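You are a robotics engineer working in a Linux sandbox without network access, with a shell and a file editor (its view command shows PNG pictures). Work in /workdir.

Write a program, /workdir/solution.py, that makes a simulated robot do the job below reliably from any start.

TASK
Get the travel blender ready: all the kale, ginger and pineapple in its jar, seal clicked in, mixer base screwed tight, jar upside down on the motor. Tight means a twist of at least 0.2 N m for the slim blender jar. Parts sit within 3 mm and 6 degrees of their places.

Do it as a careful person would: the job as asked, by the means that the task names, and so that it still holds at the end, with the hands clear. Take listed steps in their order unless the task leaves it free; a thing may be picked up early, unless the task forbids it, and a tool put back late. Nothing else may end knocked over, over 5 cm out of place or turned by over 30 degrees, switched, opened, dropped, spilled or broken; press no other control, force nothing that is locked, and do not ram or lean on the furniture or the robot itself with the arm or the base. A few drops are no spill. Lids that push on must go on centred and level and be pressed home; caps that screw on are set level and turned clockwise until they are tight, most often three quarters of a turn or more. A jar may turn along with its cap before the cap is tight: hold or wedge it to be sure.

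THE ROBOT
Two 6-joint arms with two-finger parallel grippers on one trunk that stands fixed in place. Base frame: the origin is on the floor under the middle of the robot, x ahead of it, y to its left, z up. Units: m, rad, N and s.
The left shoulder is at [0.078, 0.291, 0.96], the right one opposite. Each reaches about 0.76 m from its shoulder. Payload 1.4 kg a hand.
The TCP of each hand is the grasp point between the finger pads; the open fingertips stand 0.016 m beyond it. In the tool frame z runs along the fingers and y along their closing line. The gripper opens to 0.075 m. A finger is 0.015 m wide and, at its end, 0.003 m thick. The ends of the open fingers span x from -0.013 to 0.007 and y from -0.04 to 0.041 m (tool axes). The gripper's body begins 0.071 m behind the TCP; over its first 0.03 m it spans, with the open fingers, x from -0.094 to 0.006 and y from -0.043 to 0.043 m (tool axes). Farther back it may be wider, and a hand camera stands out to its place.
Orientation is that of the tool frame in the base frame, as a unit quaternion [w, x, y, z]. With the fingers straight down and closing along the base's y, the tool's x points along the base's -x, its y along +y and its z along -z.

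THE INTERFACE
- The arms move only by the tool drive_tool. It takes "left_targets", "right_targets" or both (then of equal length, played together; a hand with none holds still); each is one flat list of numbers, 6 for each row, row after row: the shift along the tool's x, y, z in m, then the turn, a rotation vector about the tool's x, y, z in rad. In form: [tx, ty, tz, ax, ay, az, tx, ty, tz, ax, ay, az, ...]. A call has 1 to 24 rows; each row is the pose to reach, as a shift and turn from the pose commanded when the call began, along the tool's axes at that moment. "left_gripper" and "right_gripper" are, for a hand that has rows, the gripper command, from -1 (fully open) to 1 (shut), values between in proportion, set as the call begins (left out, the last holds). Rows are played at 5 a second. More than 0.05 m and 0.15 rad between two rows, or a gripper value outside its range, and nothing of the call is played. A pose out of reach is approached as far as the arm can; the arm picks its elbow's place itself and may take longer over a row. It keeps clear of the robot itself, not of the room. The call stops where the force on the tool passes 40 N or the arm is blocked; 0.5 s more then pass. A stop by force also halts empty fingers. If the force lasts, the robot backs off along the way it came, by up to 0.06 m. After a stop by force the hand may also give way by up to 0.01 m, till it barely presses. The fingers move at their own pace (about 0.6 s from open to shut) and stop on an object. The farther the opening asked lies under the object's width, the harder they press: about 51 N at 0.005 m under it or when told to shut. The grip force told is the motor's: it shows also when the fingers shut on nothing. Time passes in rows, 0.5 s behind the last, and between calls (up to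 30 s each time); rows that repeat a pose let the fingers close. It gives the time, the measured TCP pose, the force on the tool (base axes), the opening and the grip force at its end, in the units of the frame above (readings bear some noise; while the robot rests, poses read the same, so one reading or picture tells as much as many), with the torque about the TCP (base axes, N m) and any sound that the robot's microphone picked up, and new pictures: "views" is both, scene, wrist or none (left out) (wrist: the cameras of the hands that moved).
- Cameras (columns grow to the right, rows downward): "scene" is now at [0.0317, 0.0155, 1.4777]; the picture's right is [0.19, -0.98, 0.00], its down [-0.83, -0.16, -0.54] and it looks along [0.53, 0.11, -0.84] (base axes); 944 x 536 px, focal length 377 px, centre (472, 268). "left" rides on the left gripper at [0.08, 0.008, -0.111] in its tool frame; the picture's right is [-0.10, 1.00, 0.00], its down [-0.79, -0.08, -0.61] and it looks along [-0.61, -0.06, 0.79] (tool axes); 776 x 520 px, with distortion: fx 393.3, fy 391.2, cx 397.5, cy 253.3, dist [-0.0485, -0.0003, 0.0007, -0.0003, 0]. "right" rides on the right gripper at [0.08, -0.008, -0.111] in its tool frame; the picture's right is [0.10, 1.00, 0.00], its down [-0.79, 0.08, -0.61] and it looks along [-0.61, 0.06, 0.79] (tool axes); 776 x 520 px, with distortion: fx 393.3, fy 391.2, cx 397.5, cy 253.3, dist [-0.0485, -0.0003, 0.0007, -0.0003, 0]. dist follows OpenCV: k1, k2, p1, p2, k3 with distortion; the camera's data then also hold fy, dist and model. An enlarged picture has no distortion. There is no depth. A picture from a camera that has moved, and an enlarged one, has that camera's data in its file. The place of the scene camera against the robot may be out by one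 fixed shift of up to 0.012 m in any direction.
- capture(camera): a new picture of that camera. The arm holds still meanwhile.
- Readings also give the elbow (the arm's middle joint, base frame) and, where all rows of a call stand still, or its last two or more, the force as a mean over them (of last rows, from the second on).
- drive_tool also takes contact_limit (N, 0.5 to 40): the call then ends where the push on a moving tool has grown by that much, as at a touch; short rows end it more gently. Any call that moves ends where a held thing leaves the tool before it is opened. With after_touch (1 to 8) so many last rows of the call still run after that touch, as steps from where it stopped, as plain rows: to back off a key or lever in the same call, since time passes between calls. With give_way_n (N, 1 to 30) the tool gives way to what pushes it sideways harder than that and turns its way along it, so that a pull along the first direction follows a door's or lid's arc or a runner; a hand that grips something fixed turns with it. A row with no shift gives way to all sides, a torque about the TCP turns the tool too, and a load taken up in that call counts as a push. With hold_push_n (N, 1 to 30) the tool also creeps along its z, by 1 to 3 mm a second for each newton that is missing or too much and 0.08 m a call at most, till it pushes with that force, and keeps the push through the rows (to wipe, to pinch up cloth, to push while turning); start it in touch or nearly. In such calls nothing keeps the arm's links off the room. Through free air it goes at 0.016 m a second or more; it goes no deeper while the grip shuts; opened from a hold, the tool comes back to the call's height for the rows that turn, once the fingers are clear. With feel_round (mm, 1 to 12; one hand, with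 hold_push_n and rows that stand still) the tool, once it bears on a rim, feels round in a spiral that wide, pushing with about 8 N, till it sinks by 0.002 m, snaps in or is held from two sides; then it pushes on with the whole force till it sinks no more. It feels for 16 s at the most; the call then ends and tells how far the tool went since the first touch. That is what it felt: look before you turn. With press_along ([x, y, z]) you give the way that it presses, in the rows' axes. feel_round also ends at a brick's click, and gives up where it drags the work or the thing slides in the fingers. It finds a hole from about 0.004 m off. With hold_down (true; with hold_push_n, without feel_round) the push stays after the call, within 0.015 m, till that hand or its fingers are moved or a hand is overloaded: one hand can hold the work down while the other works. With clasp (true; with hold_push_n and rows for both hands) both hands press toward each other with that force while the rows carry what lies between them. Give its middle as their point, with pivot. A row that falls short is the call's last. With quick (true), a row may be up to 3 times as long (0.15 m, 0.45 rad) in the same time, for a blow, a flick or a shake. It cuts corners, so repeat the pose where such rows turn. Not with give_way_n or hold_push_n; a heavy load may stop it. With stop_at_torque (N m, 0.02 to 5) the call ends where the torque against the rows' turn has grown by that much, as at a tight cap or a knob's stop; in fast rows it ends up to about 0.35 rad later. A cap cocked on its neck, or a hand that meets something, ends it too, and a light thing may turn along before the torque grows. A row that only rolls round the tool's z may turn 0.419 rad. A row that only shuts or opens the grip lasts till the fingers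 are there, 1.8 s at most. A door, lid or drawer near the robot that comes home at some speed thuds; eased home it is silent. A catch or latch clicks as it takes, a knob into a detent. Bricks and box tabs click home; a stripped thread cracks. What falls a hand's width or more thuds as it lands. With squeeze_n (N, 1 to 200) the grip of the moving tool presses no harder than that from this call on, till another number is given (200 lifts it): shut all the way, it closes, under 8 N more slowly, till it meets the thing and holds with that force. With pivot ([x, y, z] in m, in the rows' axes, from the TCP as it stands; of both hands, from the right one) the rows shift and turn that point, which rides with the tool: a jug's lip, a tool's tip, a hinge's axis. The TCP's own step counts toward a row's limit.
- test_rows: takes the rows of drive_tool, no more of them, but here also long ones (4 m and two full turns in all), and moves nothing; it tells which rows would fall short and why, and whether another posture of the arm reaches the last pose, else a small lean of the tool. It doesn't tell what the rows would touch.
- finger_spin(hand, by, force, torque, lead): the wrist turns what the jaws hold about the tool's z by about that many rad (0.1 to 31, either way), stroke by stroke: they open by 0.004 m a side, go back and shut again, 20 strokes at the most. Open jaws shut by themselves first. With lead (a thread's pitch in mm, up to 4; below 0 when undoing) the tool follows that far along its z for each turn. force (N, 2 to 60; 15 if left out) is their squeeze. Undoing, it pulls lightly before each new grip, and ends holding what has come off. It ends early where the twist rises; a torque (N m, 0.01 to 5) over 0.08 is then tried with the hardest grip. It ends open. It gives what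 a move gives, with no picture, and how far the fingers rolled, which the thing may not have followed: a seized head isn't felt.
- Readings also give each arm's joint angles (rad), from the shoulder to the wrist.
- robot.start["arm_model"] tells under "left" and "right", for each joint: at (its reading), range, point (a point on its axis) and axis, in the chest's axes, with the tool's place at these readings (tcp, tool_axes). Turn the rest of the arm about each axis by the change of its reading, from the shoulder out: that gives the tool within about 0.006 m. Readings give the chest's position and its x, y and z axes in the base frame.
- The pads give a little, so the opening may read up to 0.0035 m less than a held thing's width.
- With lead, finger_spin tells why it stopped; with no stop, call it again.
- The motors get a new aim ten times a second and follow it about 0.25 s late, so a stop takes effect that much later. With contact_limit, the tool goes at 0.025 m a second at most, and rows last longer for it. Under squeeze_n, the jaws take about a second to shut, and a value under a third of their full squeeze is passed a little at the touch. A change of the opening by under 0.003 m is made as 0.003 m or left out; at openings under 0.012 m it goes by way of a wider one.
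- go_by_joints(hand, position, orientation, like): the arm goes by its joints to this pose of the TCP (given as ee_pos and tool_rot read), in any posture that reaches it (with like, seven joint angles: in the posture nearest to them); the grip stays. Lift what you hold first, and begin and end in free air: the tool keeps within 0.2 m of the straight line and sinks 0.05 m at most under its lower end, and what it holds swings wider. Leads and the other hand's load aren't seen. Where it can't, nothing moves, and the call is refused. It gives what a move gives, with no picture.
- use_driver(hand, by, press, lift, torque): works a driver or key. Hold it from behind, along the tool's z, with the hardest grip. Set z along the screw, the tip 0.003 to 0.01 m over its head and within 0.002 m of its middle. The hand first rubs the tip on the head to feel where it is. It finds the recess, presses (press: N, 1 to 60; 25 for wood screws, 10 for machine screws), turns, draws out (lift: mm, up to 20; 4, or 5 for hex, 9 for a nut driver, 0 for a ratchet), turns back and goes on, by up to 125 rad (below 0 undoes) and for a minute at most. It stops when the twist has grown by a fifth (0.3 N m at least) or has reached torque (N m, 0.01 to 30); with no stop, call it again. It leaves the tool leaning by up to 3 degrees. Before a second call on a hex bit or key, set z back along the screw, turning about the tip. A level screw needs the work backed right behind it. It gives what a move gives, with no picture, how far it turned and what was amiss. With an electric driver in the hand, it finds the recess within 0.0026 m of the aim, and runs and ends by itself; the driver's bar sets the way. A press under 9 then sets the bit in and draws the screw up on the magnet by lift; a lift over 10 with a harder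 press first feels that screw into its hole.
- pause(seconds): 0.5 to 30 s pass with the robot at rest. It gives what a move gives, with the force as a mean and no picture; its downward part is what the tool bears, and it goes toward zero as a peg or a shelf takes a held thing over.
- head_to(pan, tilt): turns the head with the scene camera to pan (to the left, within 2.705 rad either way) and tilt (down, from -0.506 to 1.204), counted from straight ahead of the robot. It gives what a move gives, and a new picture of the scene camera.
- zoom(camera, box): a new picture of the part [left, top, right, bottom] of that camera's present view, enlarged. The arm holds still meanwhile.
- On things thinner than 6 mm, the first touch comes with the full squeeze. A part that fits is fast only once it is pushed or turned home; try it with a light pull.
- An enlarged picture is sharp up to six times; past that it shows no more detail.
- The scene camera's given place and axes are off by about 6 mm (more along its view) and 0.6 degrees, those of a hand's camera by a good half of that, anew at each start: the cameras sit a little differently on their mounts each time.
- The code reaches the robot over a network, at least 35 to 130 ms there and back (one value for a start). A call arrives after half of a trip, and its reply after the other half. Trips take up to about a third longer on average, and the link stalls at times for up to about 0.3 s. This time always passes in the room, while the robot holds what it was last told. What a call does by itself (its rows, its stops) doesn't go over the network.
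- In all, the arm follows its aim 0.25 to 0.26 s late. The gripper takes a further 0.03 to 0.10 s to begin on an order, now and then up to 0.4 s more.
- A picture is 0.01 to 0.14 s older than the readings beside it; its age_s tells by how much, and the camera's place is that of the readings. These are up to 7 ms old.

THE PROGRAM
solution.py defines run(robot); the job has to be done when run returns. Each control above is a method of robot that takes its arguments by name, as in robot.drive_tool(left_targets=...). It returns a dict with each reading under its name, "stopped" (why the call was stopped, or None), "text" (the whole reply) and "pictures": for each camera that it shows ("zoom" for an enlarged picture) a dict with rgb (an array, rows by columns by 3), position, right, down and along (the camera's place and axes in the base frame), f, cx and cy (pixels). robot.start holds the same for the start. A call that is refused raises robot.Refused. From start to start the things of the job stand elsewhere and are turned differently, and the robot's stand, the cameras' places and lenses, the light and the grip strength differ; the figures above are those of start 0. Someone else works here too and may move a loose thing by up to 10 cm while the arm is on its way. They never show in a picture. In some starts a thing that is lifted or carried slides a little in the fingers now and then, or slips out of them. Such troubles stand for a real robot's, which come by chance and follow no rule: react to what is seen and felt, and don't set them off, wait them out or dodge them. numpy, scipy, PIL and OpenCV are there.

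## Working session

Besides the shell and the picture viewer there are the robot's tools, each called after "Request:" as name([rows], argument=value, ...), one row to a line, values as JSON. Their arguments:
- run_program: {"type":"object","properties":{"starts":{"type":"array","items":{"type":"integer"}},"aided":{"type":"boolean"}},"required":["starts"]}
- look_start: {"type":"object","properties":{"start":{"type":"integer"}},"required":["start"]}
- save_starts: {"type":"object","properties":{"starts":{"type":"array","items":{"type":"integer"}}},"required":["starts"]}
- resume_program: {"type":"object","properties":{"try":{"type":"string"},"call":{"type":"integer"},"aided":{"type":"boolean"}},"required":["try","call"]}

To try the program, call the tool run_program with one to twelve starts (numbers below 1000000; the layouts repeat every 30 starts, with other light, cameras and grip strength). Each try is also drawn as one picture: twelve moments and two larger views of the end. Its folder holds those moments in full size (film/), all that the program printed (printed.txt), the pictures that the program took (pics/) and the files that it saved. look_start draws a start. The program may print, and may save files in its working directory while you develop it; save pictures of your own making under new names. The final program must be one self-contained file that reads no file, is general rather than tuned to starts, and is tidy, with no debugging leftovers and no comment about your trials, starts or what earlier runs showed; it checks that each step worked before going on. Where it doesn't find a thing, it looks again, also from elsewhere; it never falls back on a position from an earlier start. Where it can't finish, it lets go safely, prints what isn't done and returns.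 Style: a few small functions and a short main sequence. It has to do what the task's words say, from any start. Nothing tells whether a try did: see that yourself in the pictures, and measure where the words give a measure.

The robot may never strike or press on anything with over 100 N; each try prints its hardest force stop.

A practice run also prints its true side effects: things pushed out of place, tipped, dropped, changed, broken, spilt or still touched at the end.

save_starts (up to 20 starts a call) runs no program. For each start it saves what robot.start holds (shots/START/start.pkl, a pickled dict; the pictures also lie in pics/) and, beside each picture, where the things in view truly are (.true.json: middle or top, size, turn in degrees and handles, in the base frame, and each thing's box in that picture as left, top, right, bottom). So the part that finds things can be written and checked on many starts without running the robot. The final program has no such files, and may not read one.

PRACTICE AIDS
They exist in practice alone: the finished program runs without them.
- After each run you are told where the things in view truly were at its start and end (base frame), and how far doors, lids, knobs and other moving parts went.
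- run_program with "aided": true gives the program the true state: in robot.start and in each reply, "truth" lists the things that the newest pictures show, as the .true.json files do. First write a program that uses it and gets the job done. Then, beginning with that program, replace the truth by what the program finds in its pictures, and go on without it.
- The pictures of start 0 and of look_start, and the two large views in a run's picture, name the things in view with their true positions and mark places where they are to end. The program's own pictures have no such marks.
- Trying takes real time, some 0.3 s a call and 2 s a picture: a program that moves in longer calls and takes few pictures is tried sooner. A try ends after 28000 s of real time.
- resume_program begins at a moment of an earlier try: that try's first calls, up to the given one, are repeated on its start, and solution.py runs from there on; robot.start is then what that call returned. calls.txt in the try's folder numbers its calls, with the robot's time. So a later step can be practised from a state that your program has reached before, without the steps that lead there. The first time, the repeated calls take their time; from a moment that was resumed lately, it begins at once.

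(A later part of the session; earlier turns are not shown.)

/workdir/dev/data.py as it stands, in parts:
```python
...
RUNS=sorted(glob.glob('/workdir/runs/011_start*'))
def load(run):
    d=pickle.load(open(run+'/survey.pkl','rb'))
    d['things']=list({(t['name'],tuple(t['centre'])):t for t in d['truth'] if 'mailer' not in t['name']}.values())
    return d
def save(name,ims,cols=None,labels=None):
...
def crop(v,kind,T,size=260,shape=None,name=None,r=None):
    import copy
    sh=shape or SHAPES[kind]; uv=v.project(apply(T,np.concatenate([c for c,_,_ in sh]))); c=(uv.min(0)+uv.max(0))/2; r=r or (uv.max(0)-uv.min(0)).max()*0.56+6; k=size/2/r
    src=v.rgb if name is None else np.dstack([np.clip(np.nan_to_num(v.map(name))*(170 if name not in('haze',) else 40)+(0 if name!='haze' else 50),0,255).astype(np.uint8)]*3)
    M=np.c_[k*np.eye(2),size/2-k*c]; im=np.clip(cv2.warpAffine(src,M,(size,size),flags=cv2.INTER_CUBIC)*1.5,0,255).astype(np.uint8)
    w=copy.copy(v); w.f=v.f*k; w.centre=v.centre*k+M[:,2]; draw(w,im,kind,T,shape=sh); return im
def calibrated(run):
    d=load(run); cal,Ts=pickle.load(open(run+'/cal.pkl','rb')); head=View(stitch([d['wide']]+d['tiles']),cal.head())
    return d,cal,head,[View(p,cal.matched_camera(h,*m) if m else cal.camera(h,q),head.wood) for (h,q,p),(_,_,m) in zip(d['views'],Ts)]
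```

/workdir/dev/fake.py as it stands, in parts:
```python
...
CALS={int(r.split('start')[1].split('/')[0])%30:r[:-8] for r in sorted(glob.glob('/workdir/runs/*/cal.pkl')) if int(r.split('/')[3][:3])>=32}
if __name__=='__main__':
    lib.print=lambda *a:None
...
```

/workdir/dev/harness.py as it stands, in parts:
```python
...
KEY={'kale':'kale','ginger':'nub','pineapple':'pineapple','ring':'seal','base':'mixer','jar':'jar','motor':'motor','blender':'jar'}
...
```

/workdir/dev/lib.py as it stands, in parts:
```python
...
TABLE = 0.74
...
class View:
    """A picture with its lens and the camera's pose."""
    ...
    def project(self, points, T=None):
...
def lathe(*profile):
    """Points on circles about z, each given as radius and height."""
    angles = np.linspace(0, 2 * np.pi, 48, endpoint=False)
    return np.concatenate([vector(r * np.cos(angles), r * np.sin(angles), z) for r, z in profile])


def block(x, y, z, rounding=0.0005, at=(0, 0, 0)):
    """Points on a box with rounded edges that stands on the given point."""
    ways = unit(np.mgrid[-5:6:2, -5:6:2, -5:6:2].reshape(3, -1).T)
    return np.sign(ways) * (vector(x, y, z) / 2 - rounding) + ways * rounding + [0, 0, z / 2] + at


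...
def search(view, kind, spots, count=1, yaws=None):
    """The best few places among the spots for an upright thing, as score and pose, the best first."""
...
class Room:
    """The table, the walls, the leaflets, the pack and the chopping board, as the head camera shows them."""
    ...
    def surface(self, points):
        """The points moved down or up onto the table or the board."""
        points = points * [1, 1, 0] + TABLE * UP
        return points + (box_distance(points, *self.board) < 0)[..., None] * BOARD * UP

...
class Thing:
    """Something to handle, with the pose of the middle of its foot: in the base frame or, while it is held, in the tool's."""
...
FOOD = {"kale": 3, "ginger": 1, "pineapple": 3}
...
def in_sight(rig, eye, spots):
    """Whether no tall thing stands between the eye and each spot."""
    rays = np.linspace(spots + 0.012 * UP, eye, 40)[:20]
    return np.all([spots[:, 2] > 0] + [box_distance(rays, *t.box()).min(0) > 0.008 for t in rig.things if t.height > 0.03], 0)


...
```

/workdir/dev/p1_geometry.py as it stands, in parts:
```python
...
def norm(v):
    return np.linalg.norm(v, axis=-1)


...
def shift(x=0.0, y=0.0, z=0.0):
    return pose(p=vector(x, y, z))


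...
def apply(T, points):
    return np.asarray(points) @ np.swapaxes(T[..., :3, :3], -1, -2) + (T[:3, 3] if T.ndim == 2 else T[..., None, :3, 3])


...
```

Request:
run_program(starts=[100,101,103,105], aided=true)

```text
start 100: the program ran to its end; ended at 221 s after 152 calls; force stops 0; side effects: none; picture: runs/033_start100/film.png
truly, at the start (base frame, m): small mixer base middle [0.434, -0.05, 0.758], turned 125.0 degrees; pineapple cube middle [0.316, 0.042, 0.752], turned -126.0 degrees; pineapple cube middle [0.275, -0.016, 0.752], turned 83.0 degrees; pineapple cube middle [0.59, 0.101, 0.752], turned 123.0 degrees; ginger nub middle [0.496, -0.012, 0.751], turned -62.0 degrees; kale wad middle [0.381, 0.062, 0.752], turned 123.0 degrees; kale wad middle [0.195, 0.099, 0.752], turned -106.0 degrees; kale wad middle [0.217, 0.395, 0.752], turned -173.0 degrees; seal ring middle [0.634, -0.062, 0.757], turned -31.0 degrees; slim blender jar middle [0.53, 0.047, 0.817], turned 141.0 degrees; small chopping board middle [0.269, 0.219, 0.746], turned -45.0 degrees; travel blender motor middle [0.477, 0.138, 0.791], turned -45.0 degrees; leaflet middle [0.625, 0.339, 0.873], turned -27.0 degrees; ginger shot pack middle [0.173, 0.477, 0.758], turned 43.0 degrees
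truly, at the end (base frame, m): small mixer base middle [0.434, 0.026, 0.758], turned 129.0 degrees; pineapple cube middle [0.327, 0.179, 0.791], turned -72.0 degrees; pineapple cube middle [0.32, 0.186, 0.768], turned 34.0 degrees; ginger nub middle [0.383, 0.127, 0.75], turned -34.0 degrees; kale wad middle [0.332, 0.165, 0.813], turned -141.0 degrees; kale wad middle [0.195, 0.099, 0.752], turned -106.0 degrees; kale wad middle [0.336, 0.166, 0.768], turned 167.0 degrees; slim blender jar middle [0.329, 0.178, 0.829], turned 127.0 degrees; small chopping board middle [0.269, 0.219, 0.746], turned -45.0 degrees; travel blender motor middle [0.477, 0.138, 0.791], turned -45.0 degrees; leaflet middle [0.625, 0.339, 0.873], turned -27.0 degrees; ginger shot pack middle [0.173, 0.477, 0.758], turned 43.0 degrees
truly, parts that move: green mailer right lid wing turns from 90 (shut) to 0 (open) degrees: 0 at the start, 0 to 0 on the way, 0 at the end; green mailer lid turns from 90 (shut) to 0 (open) degrees: -0 at the start, -0 to -0 on the way, -0 at the end; green mailer tuck flap turns from 90 (shut) to 0 (open) degrees: 0 at the start, 0 to 0 on the way, 0 at the end; green mailer right inner wall turns from 90 (shut) to 0 (open) degrees: 0 at the start, 0 to 0 on the way, 0 at the end
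  ! put_in call 152 the right arm was stopped: stopped in row 10 (right hand): the held thing left the tool; the commanded pose is now the measured one
ENDED Failed('the right arm was stopped: stopped in row 10 (right hand): the held thing left the tool; the commanded pose is now the measured one') ['run', 'fill_jar', 'put_in', 'travel', 'follow']
cpu 37 rss 368 MB

start 101: the program ran to its end; ended at 317 s after 208 calls; force stops 0; side effects: none; picture: runs/033_start101/film.png
truly, at the start (base frame, m): small mixer base middle [0.569, -0.154, 0.758], turned -177.0 degrees; pineapple cube middle [0.262, 0.125, 0.764], turned -59.0 degrees; pineapple cube middle [0.326, -0.074, 0.752], turned -77.0 degrees; pineapple cube middle [0.556, 0.136, 0.752], turned -165.0 degrees; ginger nub middle [0.443, -0.104, 0.751], turned 2.0 degrees; kale wad middle [0.366, 0.276, 0.752], turned 26.0 degrees; kale wad middle [0.46, -0.049, 0.752], turned -83.0 degrees; kale wad middle [0.501, 0.179, 0.752], turned 108.0 degrees; seal ring middle [0.592, -0.291, 0.757], turned -61.0 degrees; slim blender jar middle [0.726, -0.049, 0.817], turned 114.0 degrees; small chopping board middle [0.331, 0.115, 0.746], turned -38.0 degrees; drying rest middle [0.592, -0.291, 0.747], turned -61.0 degrees; travel blender motor middle [0.583, 0.032, 0.791], turned -45.0 degrees; ginger shot pack middle [0.279, 0.371, 0.758], turned 43.0 degrees
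truly, at the end (base frame, m): small mixer base middle [0.569, -0.154, 0.758], turned -177.0 degrees; pineapple cube middle [0.354, 0.138, 0.768], turned 23.0 degrees; pineapple cube middle [0.364, 0.146, 0.794], turned 127.0 degrees; pineapple cube middle [0.347, 0.132, 0.833], turned 151.0 degrees; ginger nub middle [0.342, 0.149, 0.81], turned 118.0 degrees; kale wad middle [0.343, 0.133, 0.791], turned 44.0 degrees; kale wad middle [0.361, 0.151, 0.827], turned -62.0 degrees; kale wad middle [0.361, 0.126, 0.814], turned -140.0 degrees; seal ring middle [0.592, -0.291, 0.757], turned -61.0 degrees; slim blender jar middle [0.355, 0.139, 0.829], turned -151.0 degrees
truly, parts that move: green mailer right lid wing turns from 90 (shut) to 0 (open) degrees: 0 at the start, 0 to 0 on the way, 0 at the end; green mailer lid turns from 90 (shut) to 0 (open) degrees: -0 at the start, -0 to -0 on the way, -0 at the end; green mailer right inner wall turns from 90 (shut) to 0 (open) degrees: 0 at the start, 0 to 0 on the way, 0 at the end; green mailer right wall top turns from 90 (shut) to 0 (open) degrees: 0 at the start, 0 to 0 on the way, 0 at the end; green mailer right back ear turns from 90 (shut) to 0 (open) degrees: 0 at the start, 0 to 0 on the way, 0 at the end; green mailer right outer wall turns from 90 (shut) to 0 (open) degrees: 0 at the start, 0 to 0 on the way, 0 at the end; green mailer right front ear turns from 90 (shut) to 0 (open) degrees: -0 at the start, -0 to -0 on the way, -0 at the end
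  ! fill_jar call 208 some food still lies on the table
ENDED Failed('some food still lies on the table') ['run', 'fill_jar']
cpu 48 rss 347 MB

start 103: the program ran to its end; ended at 309 s after 221 calls; force stops 0; side effects: none; picture: runs/033_start103/film.png
truly, at the start (base frame, m): small mixer base middle [0.336, -0.385, 0.758], turned -93.0 degrees; pineapple cube middle [0.305, -0.195, 0.752], turned -109.0 degrees; pineapple cube middle [0.399, -0.19, 0.752], turned -77.0 degrees; pineapple cube middle [0.324, -0.099, 0.752], turned 47.0 degrees; ginger nub middle [0.57, -0.144, 0.751], turned -146.0 degrees; kale wad middle [0.582, -0.019, 0.752], turned -126.0 degrees; kale wad middle [0.522, 0.115, 0.752], turned -136.0 degrees; kale wad middle [0.389, -0.308, 0.752], turned 116.0 degrees; seal ring middle [0.504, -0.54, 0.757], turned -65.0 degrees; slim blender jar middle [0.568, -0.406, 0.817], turned 104.0 degrees; small chopping board middle [0.445, -0.035, 0.746], turned -90.0 degrees; travel blender motor middle [0.535, -0.24, 0.791], turned -90.0 degrees; green mailer right inner wall middle [0.386, 0.253, 0.741], turned to 0.0 degrees (shut 90.0, open 0.0); green mailer right wall top middle [0.386, 0.28, 0.741], turned to 0.0 degrees (shut 90.0, open 0.0); green mailer right front ear middle [0.311, 0.313, 0.741], turned to -0.0 degrees (shut 90.0, open 0.0); green mailer right outer wall middle [0.386, 0.307, 0.741], turned to 0.0 degrees (shut 90.0, open 0.0)
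truly, at the end (base frame, m): small mixer base middle [0.336, -0.385, 0.758], turned -93.0 degrees; pineapple cube middle [0.371, 0.216, 0.757], turned 91.0 degrees; pineapple cube middle [0.357, 0.21, 0.801], turned 76.0 degrees; pineapple cube middle [0.375, 0.221, 0.781], turned -90.0 degrees; ginger nub middle [0.354, 0.235, 0.797], turned 166.0 degrees; kale wad middle [0.371, 0.229, 0.817], turned -119.0 degrees; kale wad middle [0.353, 0.206, 0.824], turned 151.0 degrees; kale wad middle [0.352, 0.232, 0.759], turned -128.0 degrees; seal ring middle [0.504, -0.54, 0.757], turned -65.0 degrees; slim blender jar middle [0.361, 0.217, 0.82], turned -164.0 degrees
truly, parts that move: green mailer right inner wall turns from 90 (shut) to 0 (open) degrees: 0 at the start, -0.2 to 0 on the way, -0.2 at the end; green mailer right wall top turns from 90 (shut) to 0 (open) degrees: 0 at the start, -0.2 to 0 on the way, -0.2 at the end; green mailer right front ear turns from 90 (shut) to 0 (open) degrees: -0 at the start, -0 to -0 on the way, -0 at the end; green mailer right outer wall turns from 90 (shut) to 0 (open) degrees: 0 at the start, 0 to 0.2 on the way, 0.2 at the end; green mailer right back ear turns from 90 (shut) to 0 (open) degrees: 0 at the start, 0 to 0 on the way, -0 at the end; green mailer front wall turns from 90 (shut) to 0 (open) degrees: 0 at the start, 0 to 0 on the way, 0 at the end; green mailer right lid wing turns from 90 (shut) to 0 (open) degrees: -0 at the start, -0 to -0 on the way, -0 at the end
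  ! fill_jar call 221 some food still lies on the table
ENDED Failed('some food still lies on the table') ['run', 'fill_jar']
cpu 45 rss 348 MB

start 105: the program ran to its end; ended at 241 s after 169 calls; force stops 0; side effects: none; picture: runs/033_start105/film.png
truly, at the start (base frame, m): small mixer base middle [0.504, 0.02, 0.758], turned -63.0 degrees; pineapple cube middle [0.23, 0.27, 0.764], turned -69.0 degrees; pineapple cube middle [0.421, 0.293, 0.752], turned 83.0 degrees; pineapple cube middle [0.315, 0.182, 0.764], turned -53.0 degrees; ginger nub middle [0.617, 0.156, 0.751], turned 50.0 degrees; kale wad middle [0.389, 0.058, 0.752], turned 115.0 degrees; kale wad middle [0.269, 0.117, 0.752], turned -113.0 degrees; kale wad middle [0.415, 0.106, 0.752], turned -165.0 degrees; seal ring middle [0.619, -0.097, 0.757], turned -83.0 degrees; slim blender jar middle [0.646, 0.089, 0.817], turned 154.0 degrees; small chopping board middle [0.297, 0.25, 0.746], turned -48.0 degrees; travel blender motor middle [0.513, 0.173, 0.791], turned -45.0 degrees; leaflet middle [0.619, 0.391, 0.873], turned -51.0 degrees; ginger shot pack middle [0.209, 0.513, 0.758], turned 43.0 degrees
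truly, at the end (base frame, m): small mixer base middle [0.504, 0.02, 0.758], turned -63.0 degrees; pineapple cube middle [0.23, 0.27, 0.764], turned -69.0 degrees; pineapple cube middle [0.32, 0.271, 0.814], turned 20.0 degrees; pineapple cube middle [0.326, 0.256, 0.768], turned 41.0 degrees; ginger nub middle [0.617, 0.156, 0.751], turned 50.0 degrees; kale wad middle [0.328, 0.258, 0.836], turned 51.0 degrees; kale wad middle [0.324, 0.265, 0.791], turned 179.0 degrees; kale wad middle [0.331, 0.247, 0.811], turned -163.0 degrees; seal ring middle [0.625, -0.095, 0.757], turned -92.0 degrees; slim blender jar middle [0.327, 0.261, 0.829], turned 84.0 degrees; drying rest middle [0.619, -0.098, 0.747], turned -82.0 degrees; travel blender motor middle [0.513, 0.173, 0.791], turned -45.0 degrees; small chopping board middle [0.297, 0.25, 0.746], turned -48.0 degrees
truly, parts that move: green mailer right back ear turns from 90 (shut) to 0 (open) degrees: 0 at the start, 0 to 0 on the way, 0 at the end; green mailer right lid wing turns from 90 (shut) to 0 (open) degrees: 0 at the start, 0 to 0 on the way, 0 at the end
  ! close_on call 169 the fingers did not close on the ginger
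ENDED Failed('the fingers did not close on the ginger') ['run', 'fill_jar', 'put_in', 'take', 'grasp', 'close_on']
cpu 41 rss 334 MB
```

```bash
cd /workdir/runs; cut -c1-170 033_start100/log.txt | head -120; grep -h things 033_start101/log.txt; tail -32 033_start105/log.txt | cut -c1-170 | head -22
```

```text
[ 44  80s]  fill_jar 
[ 44  80s]   survey {'motor': 1, 'jar': 1, 'base': 1, 'ring': 1, 'kale': 3, 'ginger': 1, 'pineapple': 3}
[ 49  80s]   CHECKPOINT cal call 49
[ 49  80s]   things motor@[0.475 0.134 0.74 ] jar@[0.526 0.042 0.74 ] base@[ 0.431 -0.054  0.74 ] ring@[ 0.629 -0.066  0.755] kale@[0.216 0.39  0.74 ] kale@[0.379 0.057 0
[ 49  80s]   bring_jar 
[ 49  80s]    plan stand the jar 0.92
[ 49  80s]    relocate jar@[0.526 0.042 0.74 ] 
[ 49  80s]     plan move the jar 1.00
[ 49  80s]     take left jar@[0.526 0.042 0.74 ] T[0.522 0.044 0.863] z[ 0.67 -0.32 -0.67] 
[ 49  80s]      grasp left jar@[0.526 0.042 0.74 ] T[0.522 0.044 0.863] z[ 0.67 -0.32 -0.67] 
[ 52  89s]       fit jar 0.24 moved [ 0.   0.   0.   4.5 -1.8  0. ] err [ 3. -2.  1.]
[ 52  89s]       fit jar 0.37 moved [ 0.   0.   0.  -0.8  0.8  0. ] err [-3.  0.  1.]
[ 52  89s]       close_on left jar@[0.525 0.043 0.74 ] T[0.521 0.045 0.863] z[ 0.67 -0.32 -0.67] 
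[ 58  95s]     in hand jar err [-3.  0. -0.] open 0.0594 35.9
[ 58  95s]     set_down left T[0.318 0.18  0.875] z[ 0.58 -0.47 -0.67] 
[ 62 102s]      leave left 
[ 63 102s]       in hand jar err [ 423. -118. -746.] open 0.0594 35.5
[ 67 107s]    fit jar 0.37 moved [ 0.   0.   0.   2.1 -0.8  0. ] err [-0.  1.  1.]
[ 67 107s]   put_in 
[ 67 107s]    plan take the food 0.91
[ 67 107s]    plan reach over the jar 1.01
[ 67 107s]    take left kale@[0.216 0.39  0.74 ] T[0.217 0.391 0.763] z[-0.07 -0.09 -0.99] 
[ 67 107s]     grasp left kale@[0.216 0.39  0.74 ] T[0.217 0.391 0.763] z[-0.07 -0.09 -0.99] 
[ 70 112s]      fit kale 0.85 moved [ 0.   0.   2.7 -0.9 -0.1  0. ] err [ 1. -1.  0.]
[ 70 112s]      close_on left kale@[0.215 0.39  0.74 ] T[0.216 0.391 0.763] z[-0.07 -0.09 -0.99] 
[ 76 119s]    in hand kale err [ 1. -1.  0.] open 0.0263 5.9
[ 79 122s]    fit jar 0.25 moved [ 0.   0.   0.   0.9 -1.5  0. ] err [ 0. -1.  1.]
[ 79 122s]    fit jar 0.34 moved [ 0.   0.   0.  -0.8 -0.7  0. ] err [-1.  0.  1.]
[ 82 125s]    in hand kale err [ 4. -1. -1.] open 0.0263 5.7
[ 83 125s]      [83] drive_tool {'squeeze_n': 200, 'left_gripper': -0.17333333333333334} -> None heard: thud
[ 84 127s]   put_in 
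[ 84 127s]    plan take the food 0.99
[ 84 127s]    plan reach over the jar 0.93
[ 84 127s]    take right pineapple@[ 0.273 -0.019  0.74 ] T[ 0.273 -0.019  0.762] z[-0.01  0.03 -1.  ] 
[ 84 127s]     grasp right pineapple@[ 0.273 -0.019  0.74 ] T[ 0.273 -0.019  0.762] z[-0.01  0.03 -1.  ] 
[ 88 136s]      fit pineapple 0.89 moved [ 0.   0.  -0.6  0.4 -0.5  0. ] err [0. 1. 0.]
[ 88 136s]      close_on right pineapple@[ 0.273 -0.02   0.74 ] T[ 0.273 -0.02   0.762] z[-0.01  0.03 -1.  ] 
[ 94 143s]    in hand pineapple err [-1.  1.  1.] open 0.0227 4.3
[ 97 146s]    fit jar 0.21 moved [ 0.   0.   0.  -0.3 -3.6  0. ] err [-2. -3.  1.]
[ 97 146s]    fit jar 0.31 moved [0.  0.  0.  0.3 0.9 0. ] err [-1.  1.  1.]
[102 150s]    in hand pineapple err [1. 0. 0.] open 0.0227 4.6
[103 150s]      [103] drive_tool {'squeeze_n': 200, 'right_gripper': -0.17333333333333334} -> None heard: thud
[104 152s]   put_in 
[104 152s]    plan take the food 0.99
[104 152s]    plan reach over the jar 1.01
[104 152s]    take left pineapple@[0.314 0.038 0.74 ] T[0.314 0.038 0.762] z[ 0.   -0.01 -1.  ] 
[104 152s]     grasp left pineapple@[0.314 0.038 0.74 ] T[0.314 0.038 0.762] z[ 0.   -0.01 -1.  ] 
[107 162s]      fit pineapple 0.83 moved [ 0.   0.   3.2 -0.6  0.2  0. ] err [-0.  1.  0.]
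[107 162s]      close_on left pineapple@[0.314 0.038 0.74 ] T[0.314 0.039 0.762] z[ 0.   -0.01 -1.  ] 
[115 170s]    in hand pineapple err [-2. -0.  0.] open 0.0229 3.7
[118 172s]    fit jar 0.29 moved [0. 0. 0. 1. 0. 0.] err [1. 1. 1.]
[118 172s]    fit jar 0.34 moved [ 0.   0.   0.  -0.7 -0.5  0. ] err [-1.  1.  1.]
[121 176s]    in hand pineapple err [ 0.  1. -2.] open 0.0229 3.5
[122 176s]      [122] drive_tool {'squeeze_n': 200, 'left_gripper': -0.17333333333333334} -> None heard: thud
[123 178s]   put_in 
[123 178s]    plan take the food 0.99
[123 178s]    plan reach over the jar 1.01
[123 178s]    take left kale@[0.379 0.057 0.74 ] T[0.379 0.057 0.764] z[ 0.01 -0.   -1.  ] 
[123 178s]     grasp left kale@[0.379 0.057 0.74 ] T[0.379 0.057 0.764] z[ 0.01 -0.   -1.  ] 
[125 182s]      fit kale 0.79 moved [ 0.   0.  -3.1  0.4 -1.6  0. ] err [ 1. -2.  0.]
[125 182s]      close_on left kale@[0.379 0.056 0.74 ] T[0.379 0.056 0.764] z[ 0.01 -0.   -1.  ] 
[130 189s]    in hand kale err [-0. -0.  0.] open 0.0257 6.1
[133 192s]    fit jar 0.26 moved [ 0.   0.   0.  -0.8  4.6  0. ] err [-1.  5.  1.]
[133 192s]    fit jar 0.35 moved [ 0.   0.   0.   0.2 -2.1  0. ] err [-1. -1.  1.]
[136 195s]    in hand kale err [ 1.  1. -2.] open 0.0257 5.7
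[137 195s]      [137] drive_tool {'squeeze_n': 200, 'left_gripper': -0.17333333333333334} -> None heard: thud
[138 198s]   put_in 
[138 198s]    plan take the food 0.97
[138 198s]    plan reach over the jar 0.93
[138 198s]    take right ginger@[ 0.488 -0.018  0.74 ] T[ 0.489 -0.02   0.762] z[-0.01  0.18 -0.98] 
[138 198s]     grasp right ginger@[ 0.488 -0.018  0.74 ] T[ 0.489 -0.02   0.762] z[-0.01  0.18 -0.98] 
[141 206s]      fit ginger 0.85 moved [0.  0.  7.1 3.8 2.4 0. ] err [-1.  1.  1.]
[141 206s]      close_on right ginger@[ 0.492 -0.016  0.74 ] T[ 0.492 -0.017  0.762] z[-0.01  0.18 -0.98] 
[151 217s]    in hand ginger err [-0.  0. -1.] open 0.0225 3.6
[152 217s]      [152] drive_tool {} -> stopped in row 10 (right hand): the held thing left the tool; the commanded pose is now the measured one heard: thud | stopped in r
[152 220s]      ! put_in call 152 the right arm was stopped: stopped in row 10 (right hand): the held thing left the tool; the commanded pose is now the measured one
[152 220s]  Traceback (most recent call last):
  File "/workdir/dev/trial.py", line 82, in trial
    lib.Rig=make; R.__qualname__='Rig0'; lib.Rig0=R; lib.run(Logged(robot))
                                                     ~~~~~~~^^^^^^^^^^^^^^^
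  File "/workdir/dev/lib.py", line 1265, in run
    step(rig)
    ~~~~^^^^^
  File "/workdir/dev/trial.py", line 20, in g
    try: r=f(*a,**k)
           ~^^^^^^^^
  File "/workdir/dev/lib.py", line 1092, in fill_jar
    put_in(rig)
    ~~~~~~^^^^^
  File "/workdir/dev/trial.py", line 20, in g
    try: r=f(*a,**k)
           ~^^^^^^^^
  File "/workdir/dev/lib.py", line 1078, in put_in
    rig.travel(hand, LIFT @ drop)
    ~~~~~~~~~~^^^^^^^^^^^^^^^^^^^
  File "/workdir/dev/lib.py", line 708, in travel
    self.follow(hand, self.route(hand, goal if goal.ndim == 1 else self.calibration.joints(hand, goal)[0]))
    ~~~~~~~~~~~^^^^^^^^^^^^^^^^^^^^^^^^^^^^^^^^^^^^^^^^^^^^^^^^^^^^^^^^^^^^^^^^^^^^^^^^^^^^^^^^^^^^^^^^^^^^
  File "/workdir/dev/lib.py", line 701, in follow
    raise Failed(f"the {hand} arm was stopped: {reply['stopped']}")
lib.Failed: the right arm was stopped: stopped in row 10 (right hand): the held thing left the tool; the commanded pose is now the measured one

[152 220s]  ENDED Failed('the right arm was stopped: stopped in row 10 (right hand): the held thing left the tool; the commanded pose is now the measured one') ['run', 'f
[152 220s]  cpu 37 rss 368 MB
[ 49  82s]   things motor@[0.589 0.032 0.74 ] jar@[ 0.728 -0.047  0.74 ] base@[ 0.574 -0.153  0.74 ] ring@[ 0.597 -0.289  0.755] kale@[0.506 0.178 0.74 ] kale@[0.371 0.275 0.74 ] kale@[ 0.466 -0.048  0.74 ] ginger@[ 0.447 -0.102  0.74 ] pineapple@[0.268 0.124 0.752] pineapple@[ 0.332 -0.074  0.74 ] pineapple@[0.56  0.137 0.74 ]
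    try: r=f(*a,**k)
           ~^^^^^^^^
  File "/workdir/dev/lib.py", line 1092, in fill_jar
    put_in(rig)
    ~~~~~~^^^^^
  File "/workdir/dev/trial.py", line 20, in g
    try: r=f(*a,**k)
           ~^^^^^^^^
  File "/workdir/dev/lib.py", line 1077, in put_in
    take(rig, hand, piece, G)
    ~~~~^^^^^^^^^^^^^^^^^^^^^
  File "/workdir/dev/trial.py", line 20, in g
    try: r=f(*a,**k)
           ~^^^^^^^^
  File "/workdir/dev/lib.py", line 955, in take
    grasp(rig, hand, thing, G)
    ~~~~~^^^^^^^^^^^^^^^^^^^^^
  File "/workdir/dev/trial.py", line 20, in g
    try: r=f(*a,**k)
           ~^^^^^^^^
  File "/workdir/dev/lib.py", line 950, in grasp
    rig.held[hand], thing.T = thing, close_on(rig, hand, thing, G)
```

View /workdir/runs/033_start105/crops0.png

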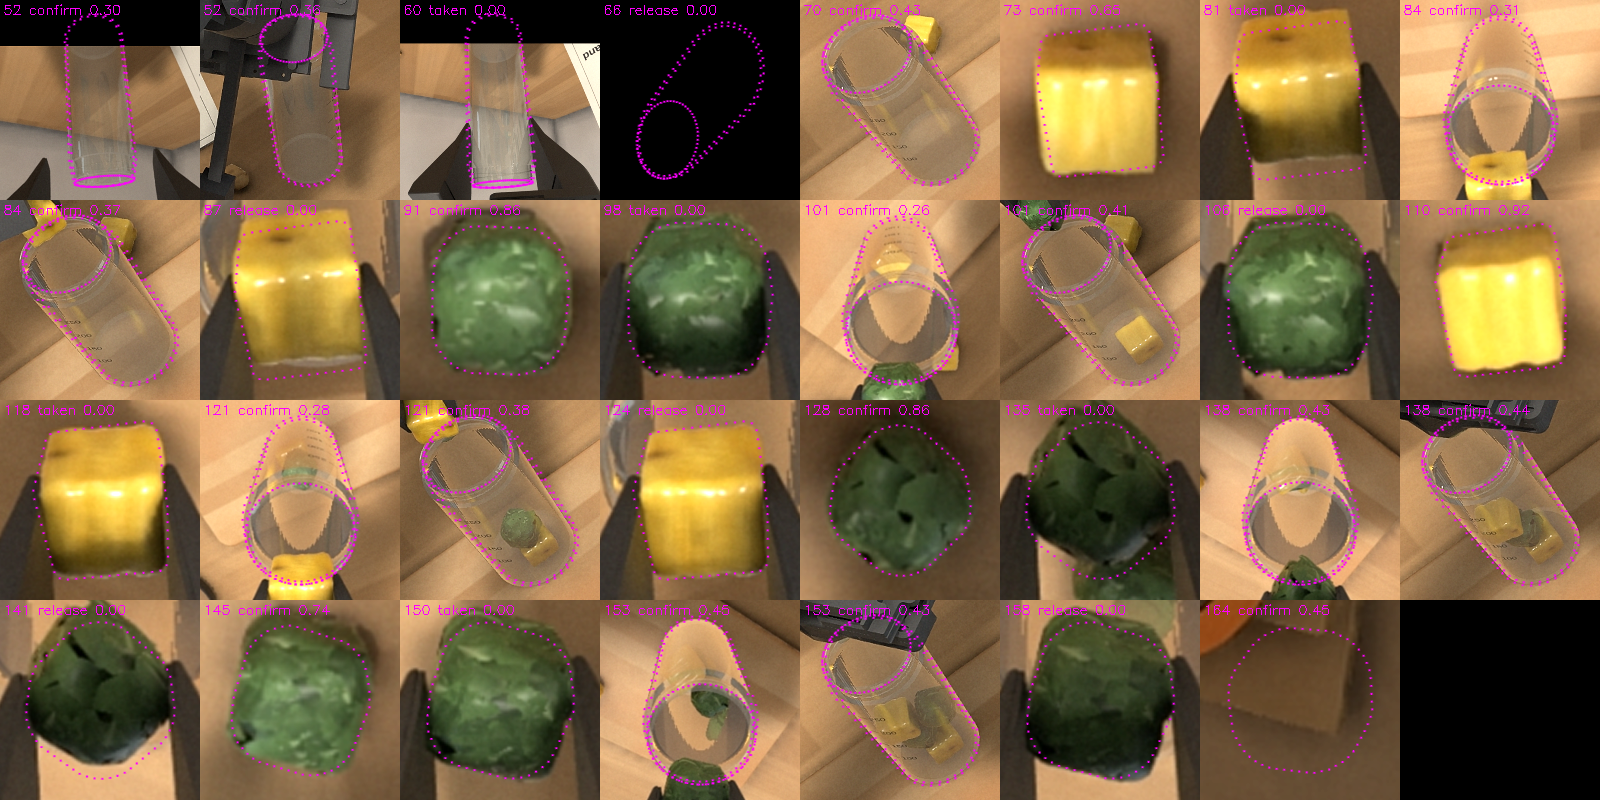

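```bash
cd /workdir/runs; ls 033_start101/pics | wc -l; ls 033_start101/pics | tail -12; ls 033_start100/film; cat > /workdir/dev/filmcrop.py <<'E'
import sys,glob,cv2,numpy as np
run=glob.glob('/workdir/runs/'+sys.argv[1])[0]; fs=sorted(glob.glob(run+'/film/*.png')); ims=[]
for f in fs:
    im=cv2.imread(f); h,w=im.shape[:2]; im=im[int(h*.1):int(h*.8),int(w*.25):int(w*.75)]; im=cv2.resize(np.clip(im*1.4,0,255).astype(np.uint8),(400,316)); cv2.putText(im,f[-8:-4],(3,15),0,.6,(255,0,255),2); ims.append(im)
ims+=[0*ims[0]]*(-len(ims)%4); cv2.imwrite('/workdir/pics/film.png',np.vstack([np.hstack(ims[i:i+4]) for i in range(0,len(ims),4)]))
E
python3 /workdir/dev/filmcrop.py 033_start100
```

```text
154
231_zoom.json
231_zoom.png
232_zoom.json
232_zoom.png
233_zoom.json
233_zoom.png
234_zoom.json
234_zoom.png
236_left.json
236_left.png
239_right.json
239_right.png
00_0s.png
01_9s.png
02_28s.png
03_46s.png
04_68s.png
05_81s.png
06_94s.png
07_113s.png
08_136s.png
09_167s.png
10_195s.png
11_221s.png
```

View /workdir/pics/film.png

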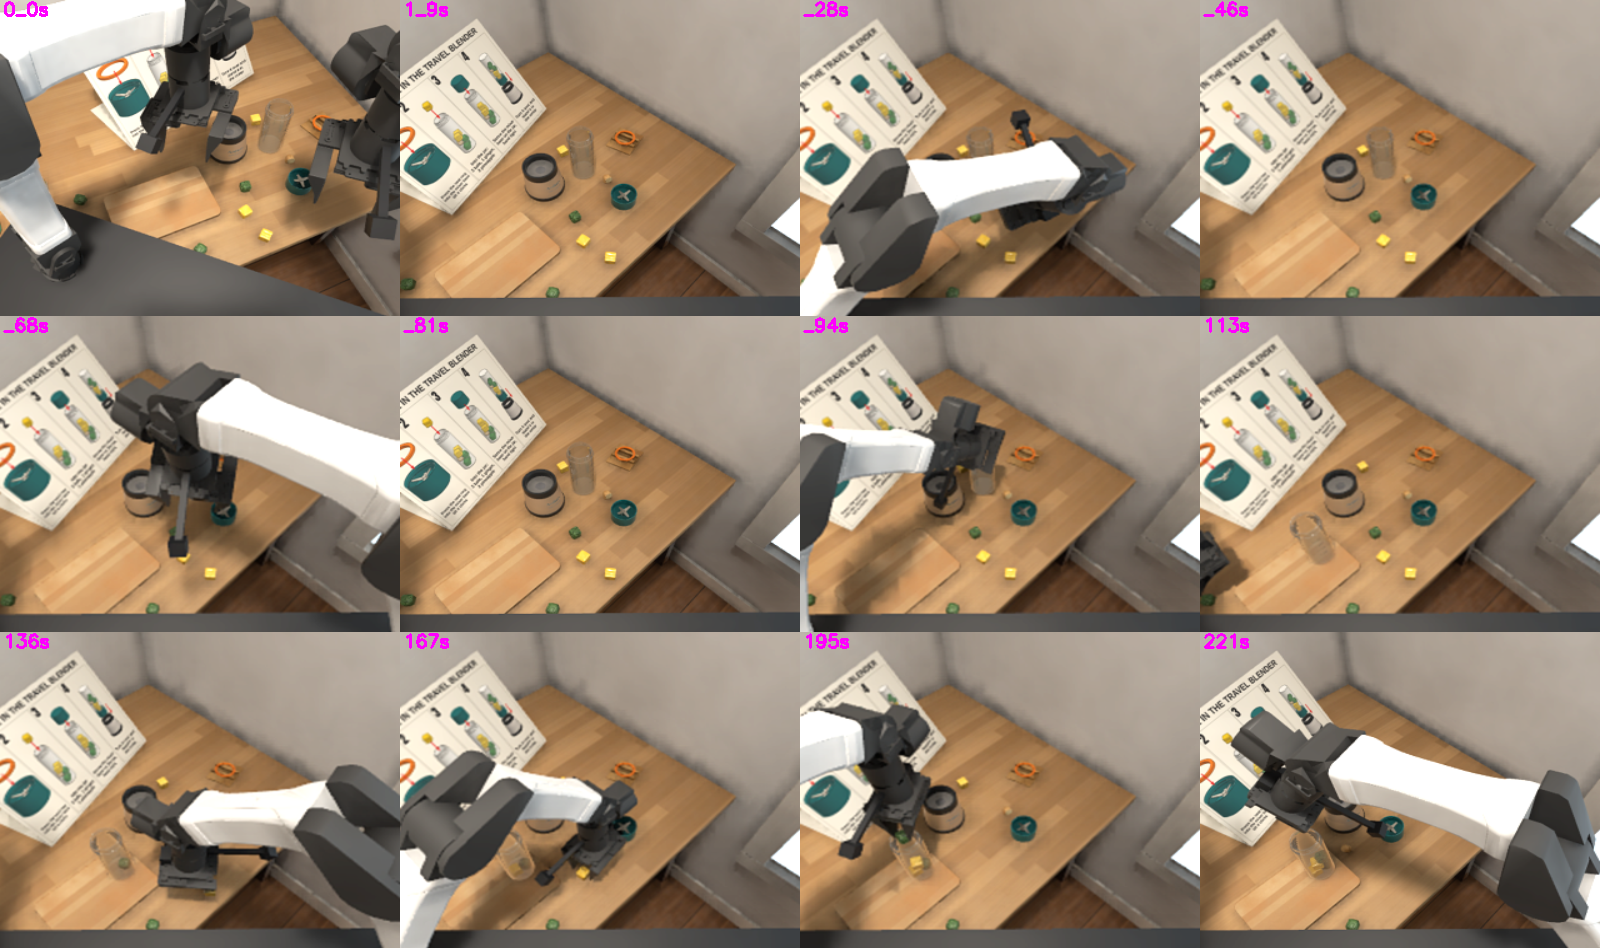

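```bash
cd /workdir/runs; cat > /workdir/dev/views.py <<'E'
import pickle,glob,cv2,numpy as np
from lib import *
def views(run):
    out=[]
    for r in sorted(glob.glob('/workdir/runs/'+run)):
        try: f=open(r+'/views.pkl','rb')
        except FileNotFoundError: continue
        while True:
            try: d=pickle.load(f)
            except EOFError: break
            d['run']=r.split('/')[-1]; out.append(d)
    return out
def rgb(d): return cv2.imdecode(d['png'],1)
def view(d): return View(dict(rgb=rgb(d),f=d['f'][0],fy=d['f'][1],cx=d['centre'][0]+.5,cy=d['centre'][1]+.5,dist=d['dist']),d['cam'],d['wood'])
E
cd /workdir/dev; python3 - <<'E'
from views import *; import data
V=[d for d in views('033_start100') if d['n']>=133]
for d in V: print(d['n'],d['label'],[(t['name'][:12],t['centre']) for t in d['truth'] if 'mixer' in t['name']])
ims=[rgb(d)*1.3 for d in V[-2:]]
import os
for r,n in (('033_start101','236_left'),('033_start101','239_right')): ims.append(cv2.imread(f'/workdir/runs/{r}/pics/{n}.png')[...,::-1]*1.3)
data.save('a',ims,2)
E
```

```text
133 confirm [('small mixer ', [0.434, -0.05, 0.758])]
133 confirm [('small mixer ', [0.434, -0.05, 0.758])]
136 release [('small mixer ', [0.434, -0.05, 0.758])]
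141 confirm [('small mixer ', [0.445, 0.003, 0.758])]
151 taken [('small mixer ', [0.434, 0.026, 0.758])]
```

View /workdir/pics/a.png

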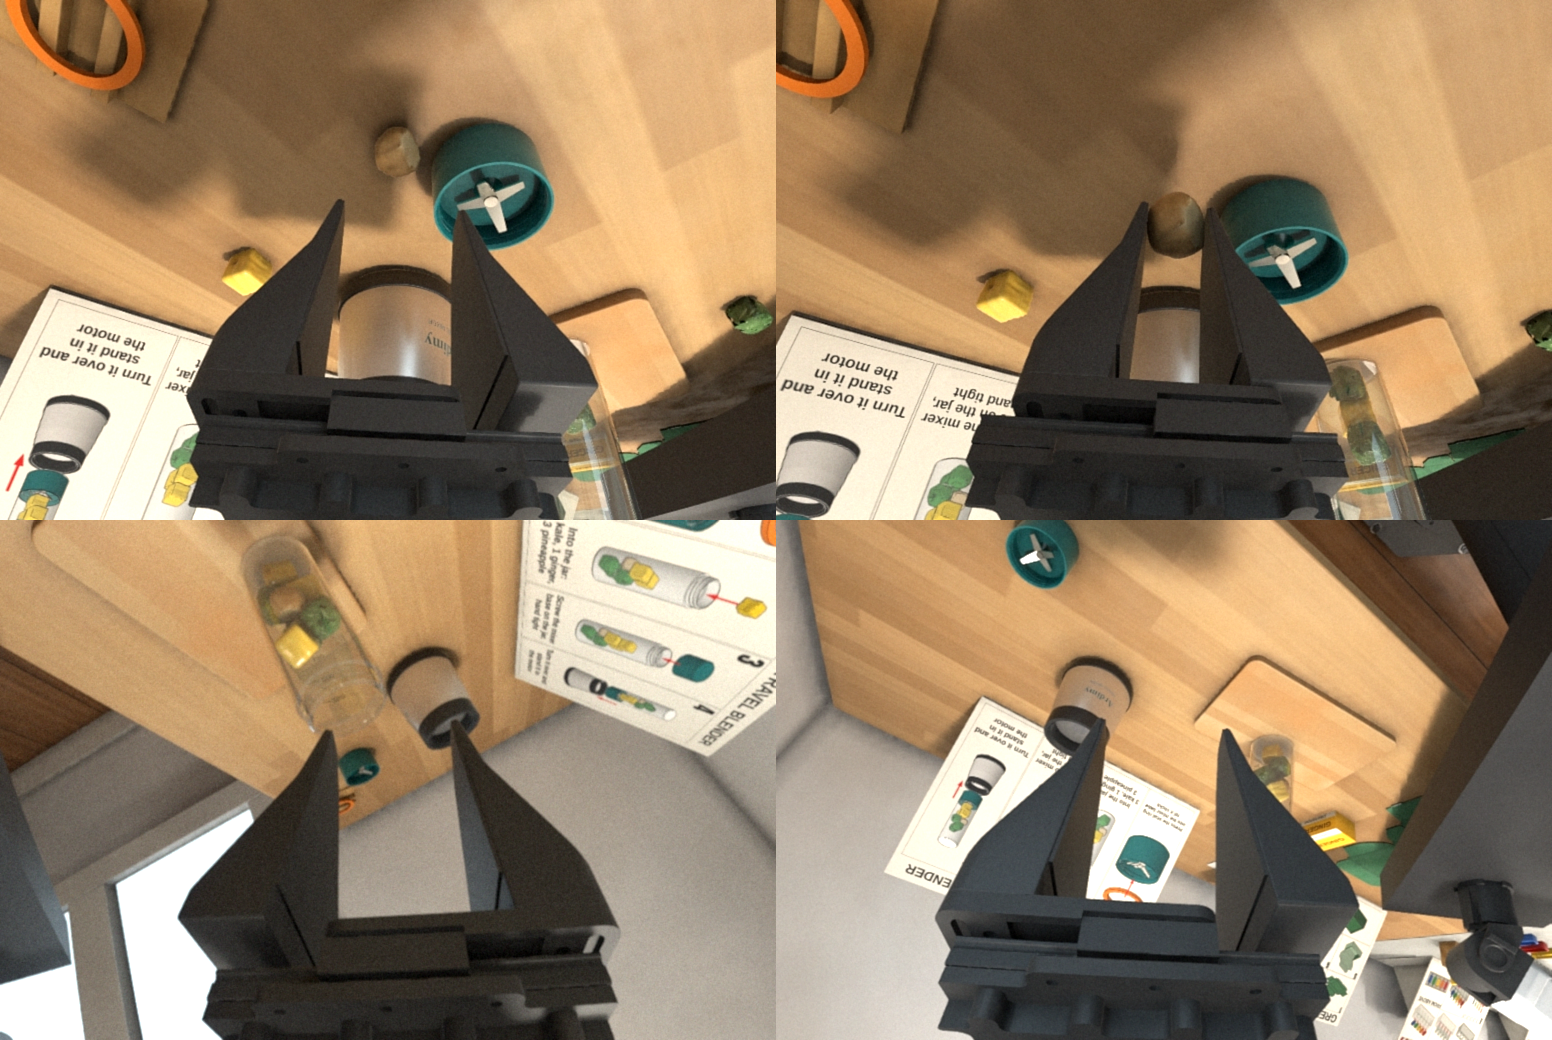

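```bash
cd /workdir/dev; cat > t_food.py <<'E'
from harness import *
import data,glob,json
from data import RUNS,calibrated,KEY
def cases():
    for run in RUNS:
        d,cal,head,vs=calibrated(run); room=Room(head); yield run[-2:],room,head,vs,d['things']
if __name__=='__main__':
  rows=[];ims=[]
  for name,room,head,vs,things in cases():
    class R: pass
    rig=R(); rig.room=room
    P={k:[np.array(t['centre']) for t in things if KEY[k] in t['name'] and 'pack' not in t['name']] for k in KEY}
    m=search(head,'motor',room.surface(room.spots()),1)[0][1]; off=(m[:3,3]-P['motor'][0])*[1,1,0]
    rig.things=[Thing(k,shift(*(P[k][0]+off)[:2],TABLE)) for k in ('motor','jar','base')]
    for i,v in enumerate([head]+vs[::3]):
        spots=room.surface(room.spots()); spots=spots[in_sight(rig,v.T[:3,3],spots)]
        for kind in FOOD:
            for s,T in search(v,kind,spots,FOOD[kind]+2,(0,np.pi/2)):
                true=min([norm((T[:3,3]-p-off)[:2]) for p in P[kind]]+[1])<0.012
                if s>0.4:
                    c=apply(T,block(.012,.012,.012,at=(0,0,.006)))[None]; ring=apply(T,lathe((0.026,0)))[None]
                    uv=v.project(c); inn=[np.median(cv2.remap(ch,uv,None,1)) for ch in v.channels]; out=[np.median(cv2.remap(ch,v.project(ring),None,1)) for ch in v.channels]
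                    rows.append((kind,i>0,true,s,*inn[1:],*np.subtract(inn,out),norm(T[:3,3]-v.T[:3,3])))
                    if (not true and s>0.52) or (true and kind=='ginger' and i==0): im=data.crop(v,kind,T,130,r=v.f[0]*0.035/norm(T[:3,3]-v.T[:3,3])); cv2.putText(im,'%s %s%d %.2f'%(name,'T' if true else 'F',i,s),(2,12),0,.4,(255,255,255),1); ims.append((kind,true,-s,len(ims),im))
  pickle.dump(rows,open('/tmp/rows.pkl','wb')); data.save('a',[i[-1] for i in sorted(ims)][:60],12)
  for kind in FOOD:
    for w in (0,1):
        for true in (1,0):
            a=np.array([r[3:] for r in rows if r[:3]==(kind,w,true)])
            if len(a): print(kind,'wrist' if w else 'head','TRUE' if true else 'false',len(a),'score',np.percentile(a[:,0],[0,10,50,90,100]).round(2),*(['y,r',np.percentile(a[:,1:3],[5,50,95],0).T.round(2).tolist(),'rel',np.percentile(a[:,3:6],[5,50,95],0).T.round(2).tolist()] if kind=='ginger' else []))
E
time python3 t_food.py
```

```text
kale head TRUE 30 score [0.84 0.89 0.92 0.94 0.94]
kale head false 13 score [0.41 0.41 0.43 0.47 0.55]
kale wrist TRUE 129 score [0.41 0.9  0.95 0.96 0.96]
kale wrist false 30 score [0.41 0.42 0.48 0.63 0.71]
ginger head TRUE 12 score [0.69 0.7  0.76 0.83 0.87] y,r [[-0.01, 0.06, 0.11], [-0.05, -0.0, 0.03]] rel [[-0.09, -0.01, 0.1], [0.02, 0.08, 0.12], [-0.03, 0.01, 0.03]]
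ginger head false 18 score [0.41 0.42 0.49 0.61 0.64] y,r [[-0.08, -0.04, 0.1], [-0.04, -0.02, 0.02]] rel [[-0.32, -0.08, 0.11], [-0.03, 0.0, 0.08], [-0.01, 0.0, 0.02]]
ginger wrist TRUE 35 score [0.56 0.69 0.79 0.83 0.91] y,r [[0.03, 0.09, 0.15], [-0.02, 0.03, 0.05]] rel [[-0.38, -0.04, 0.12], [0.02, 0.1, 0.16], [-0.03, 0.03, 0.05]]
ginger wrist false 145 score [0.45 0.5  0.64 0.85 0.96] y,r [[-0.11, -0.02, 0.12], [-0.04, -0.01, 0.05]] rel [[-0.92, -0.35, 0.24], [-0.09, -0.01, 0.11], [-0.03, -0.0, 0.04]]
pineapple head TRUE 32 score [0.44 0.9  0.95 0.96 0.96]
pineapple head false 4 score [0.41 0.41 0.42 0.44 0.45]
pineapple wrist TRUE 151 score [0.4  0.67 0.91 0.95 0.96]
pineapple wrist false 36 score [0.4  0.41 0.44 0.61 0.71]
real	1m33.855s
user	1m27.033s
sys	0m6.633s
```

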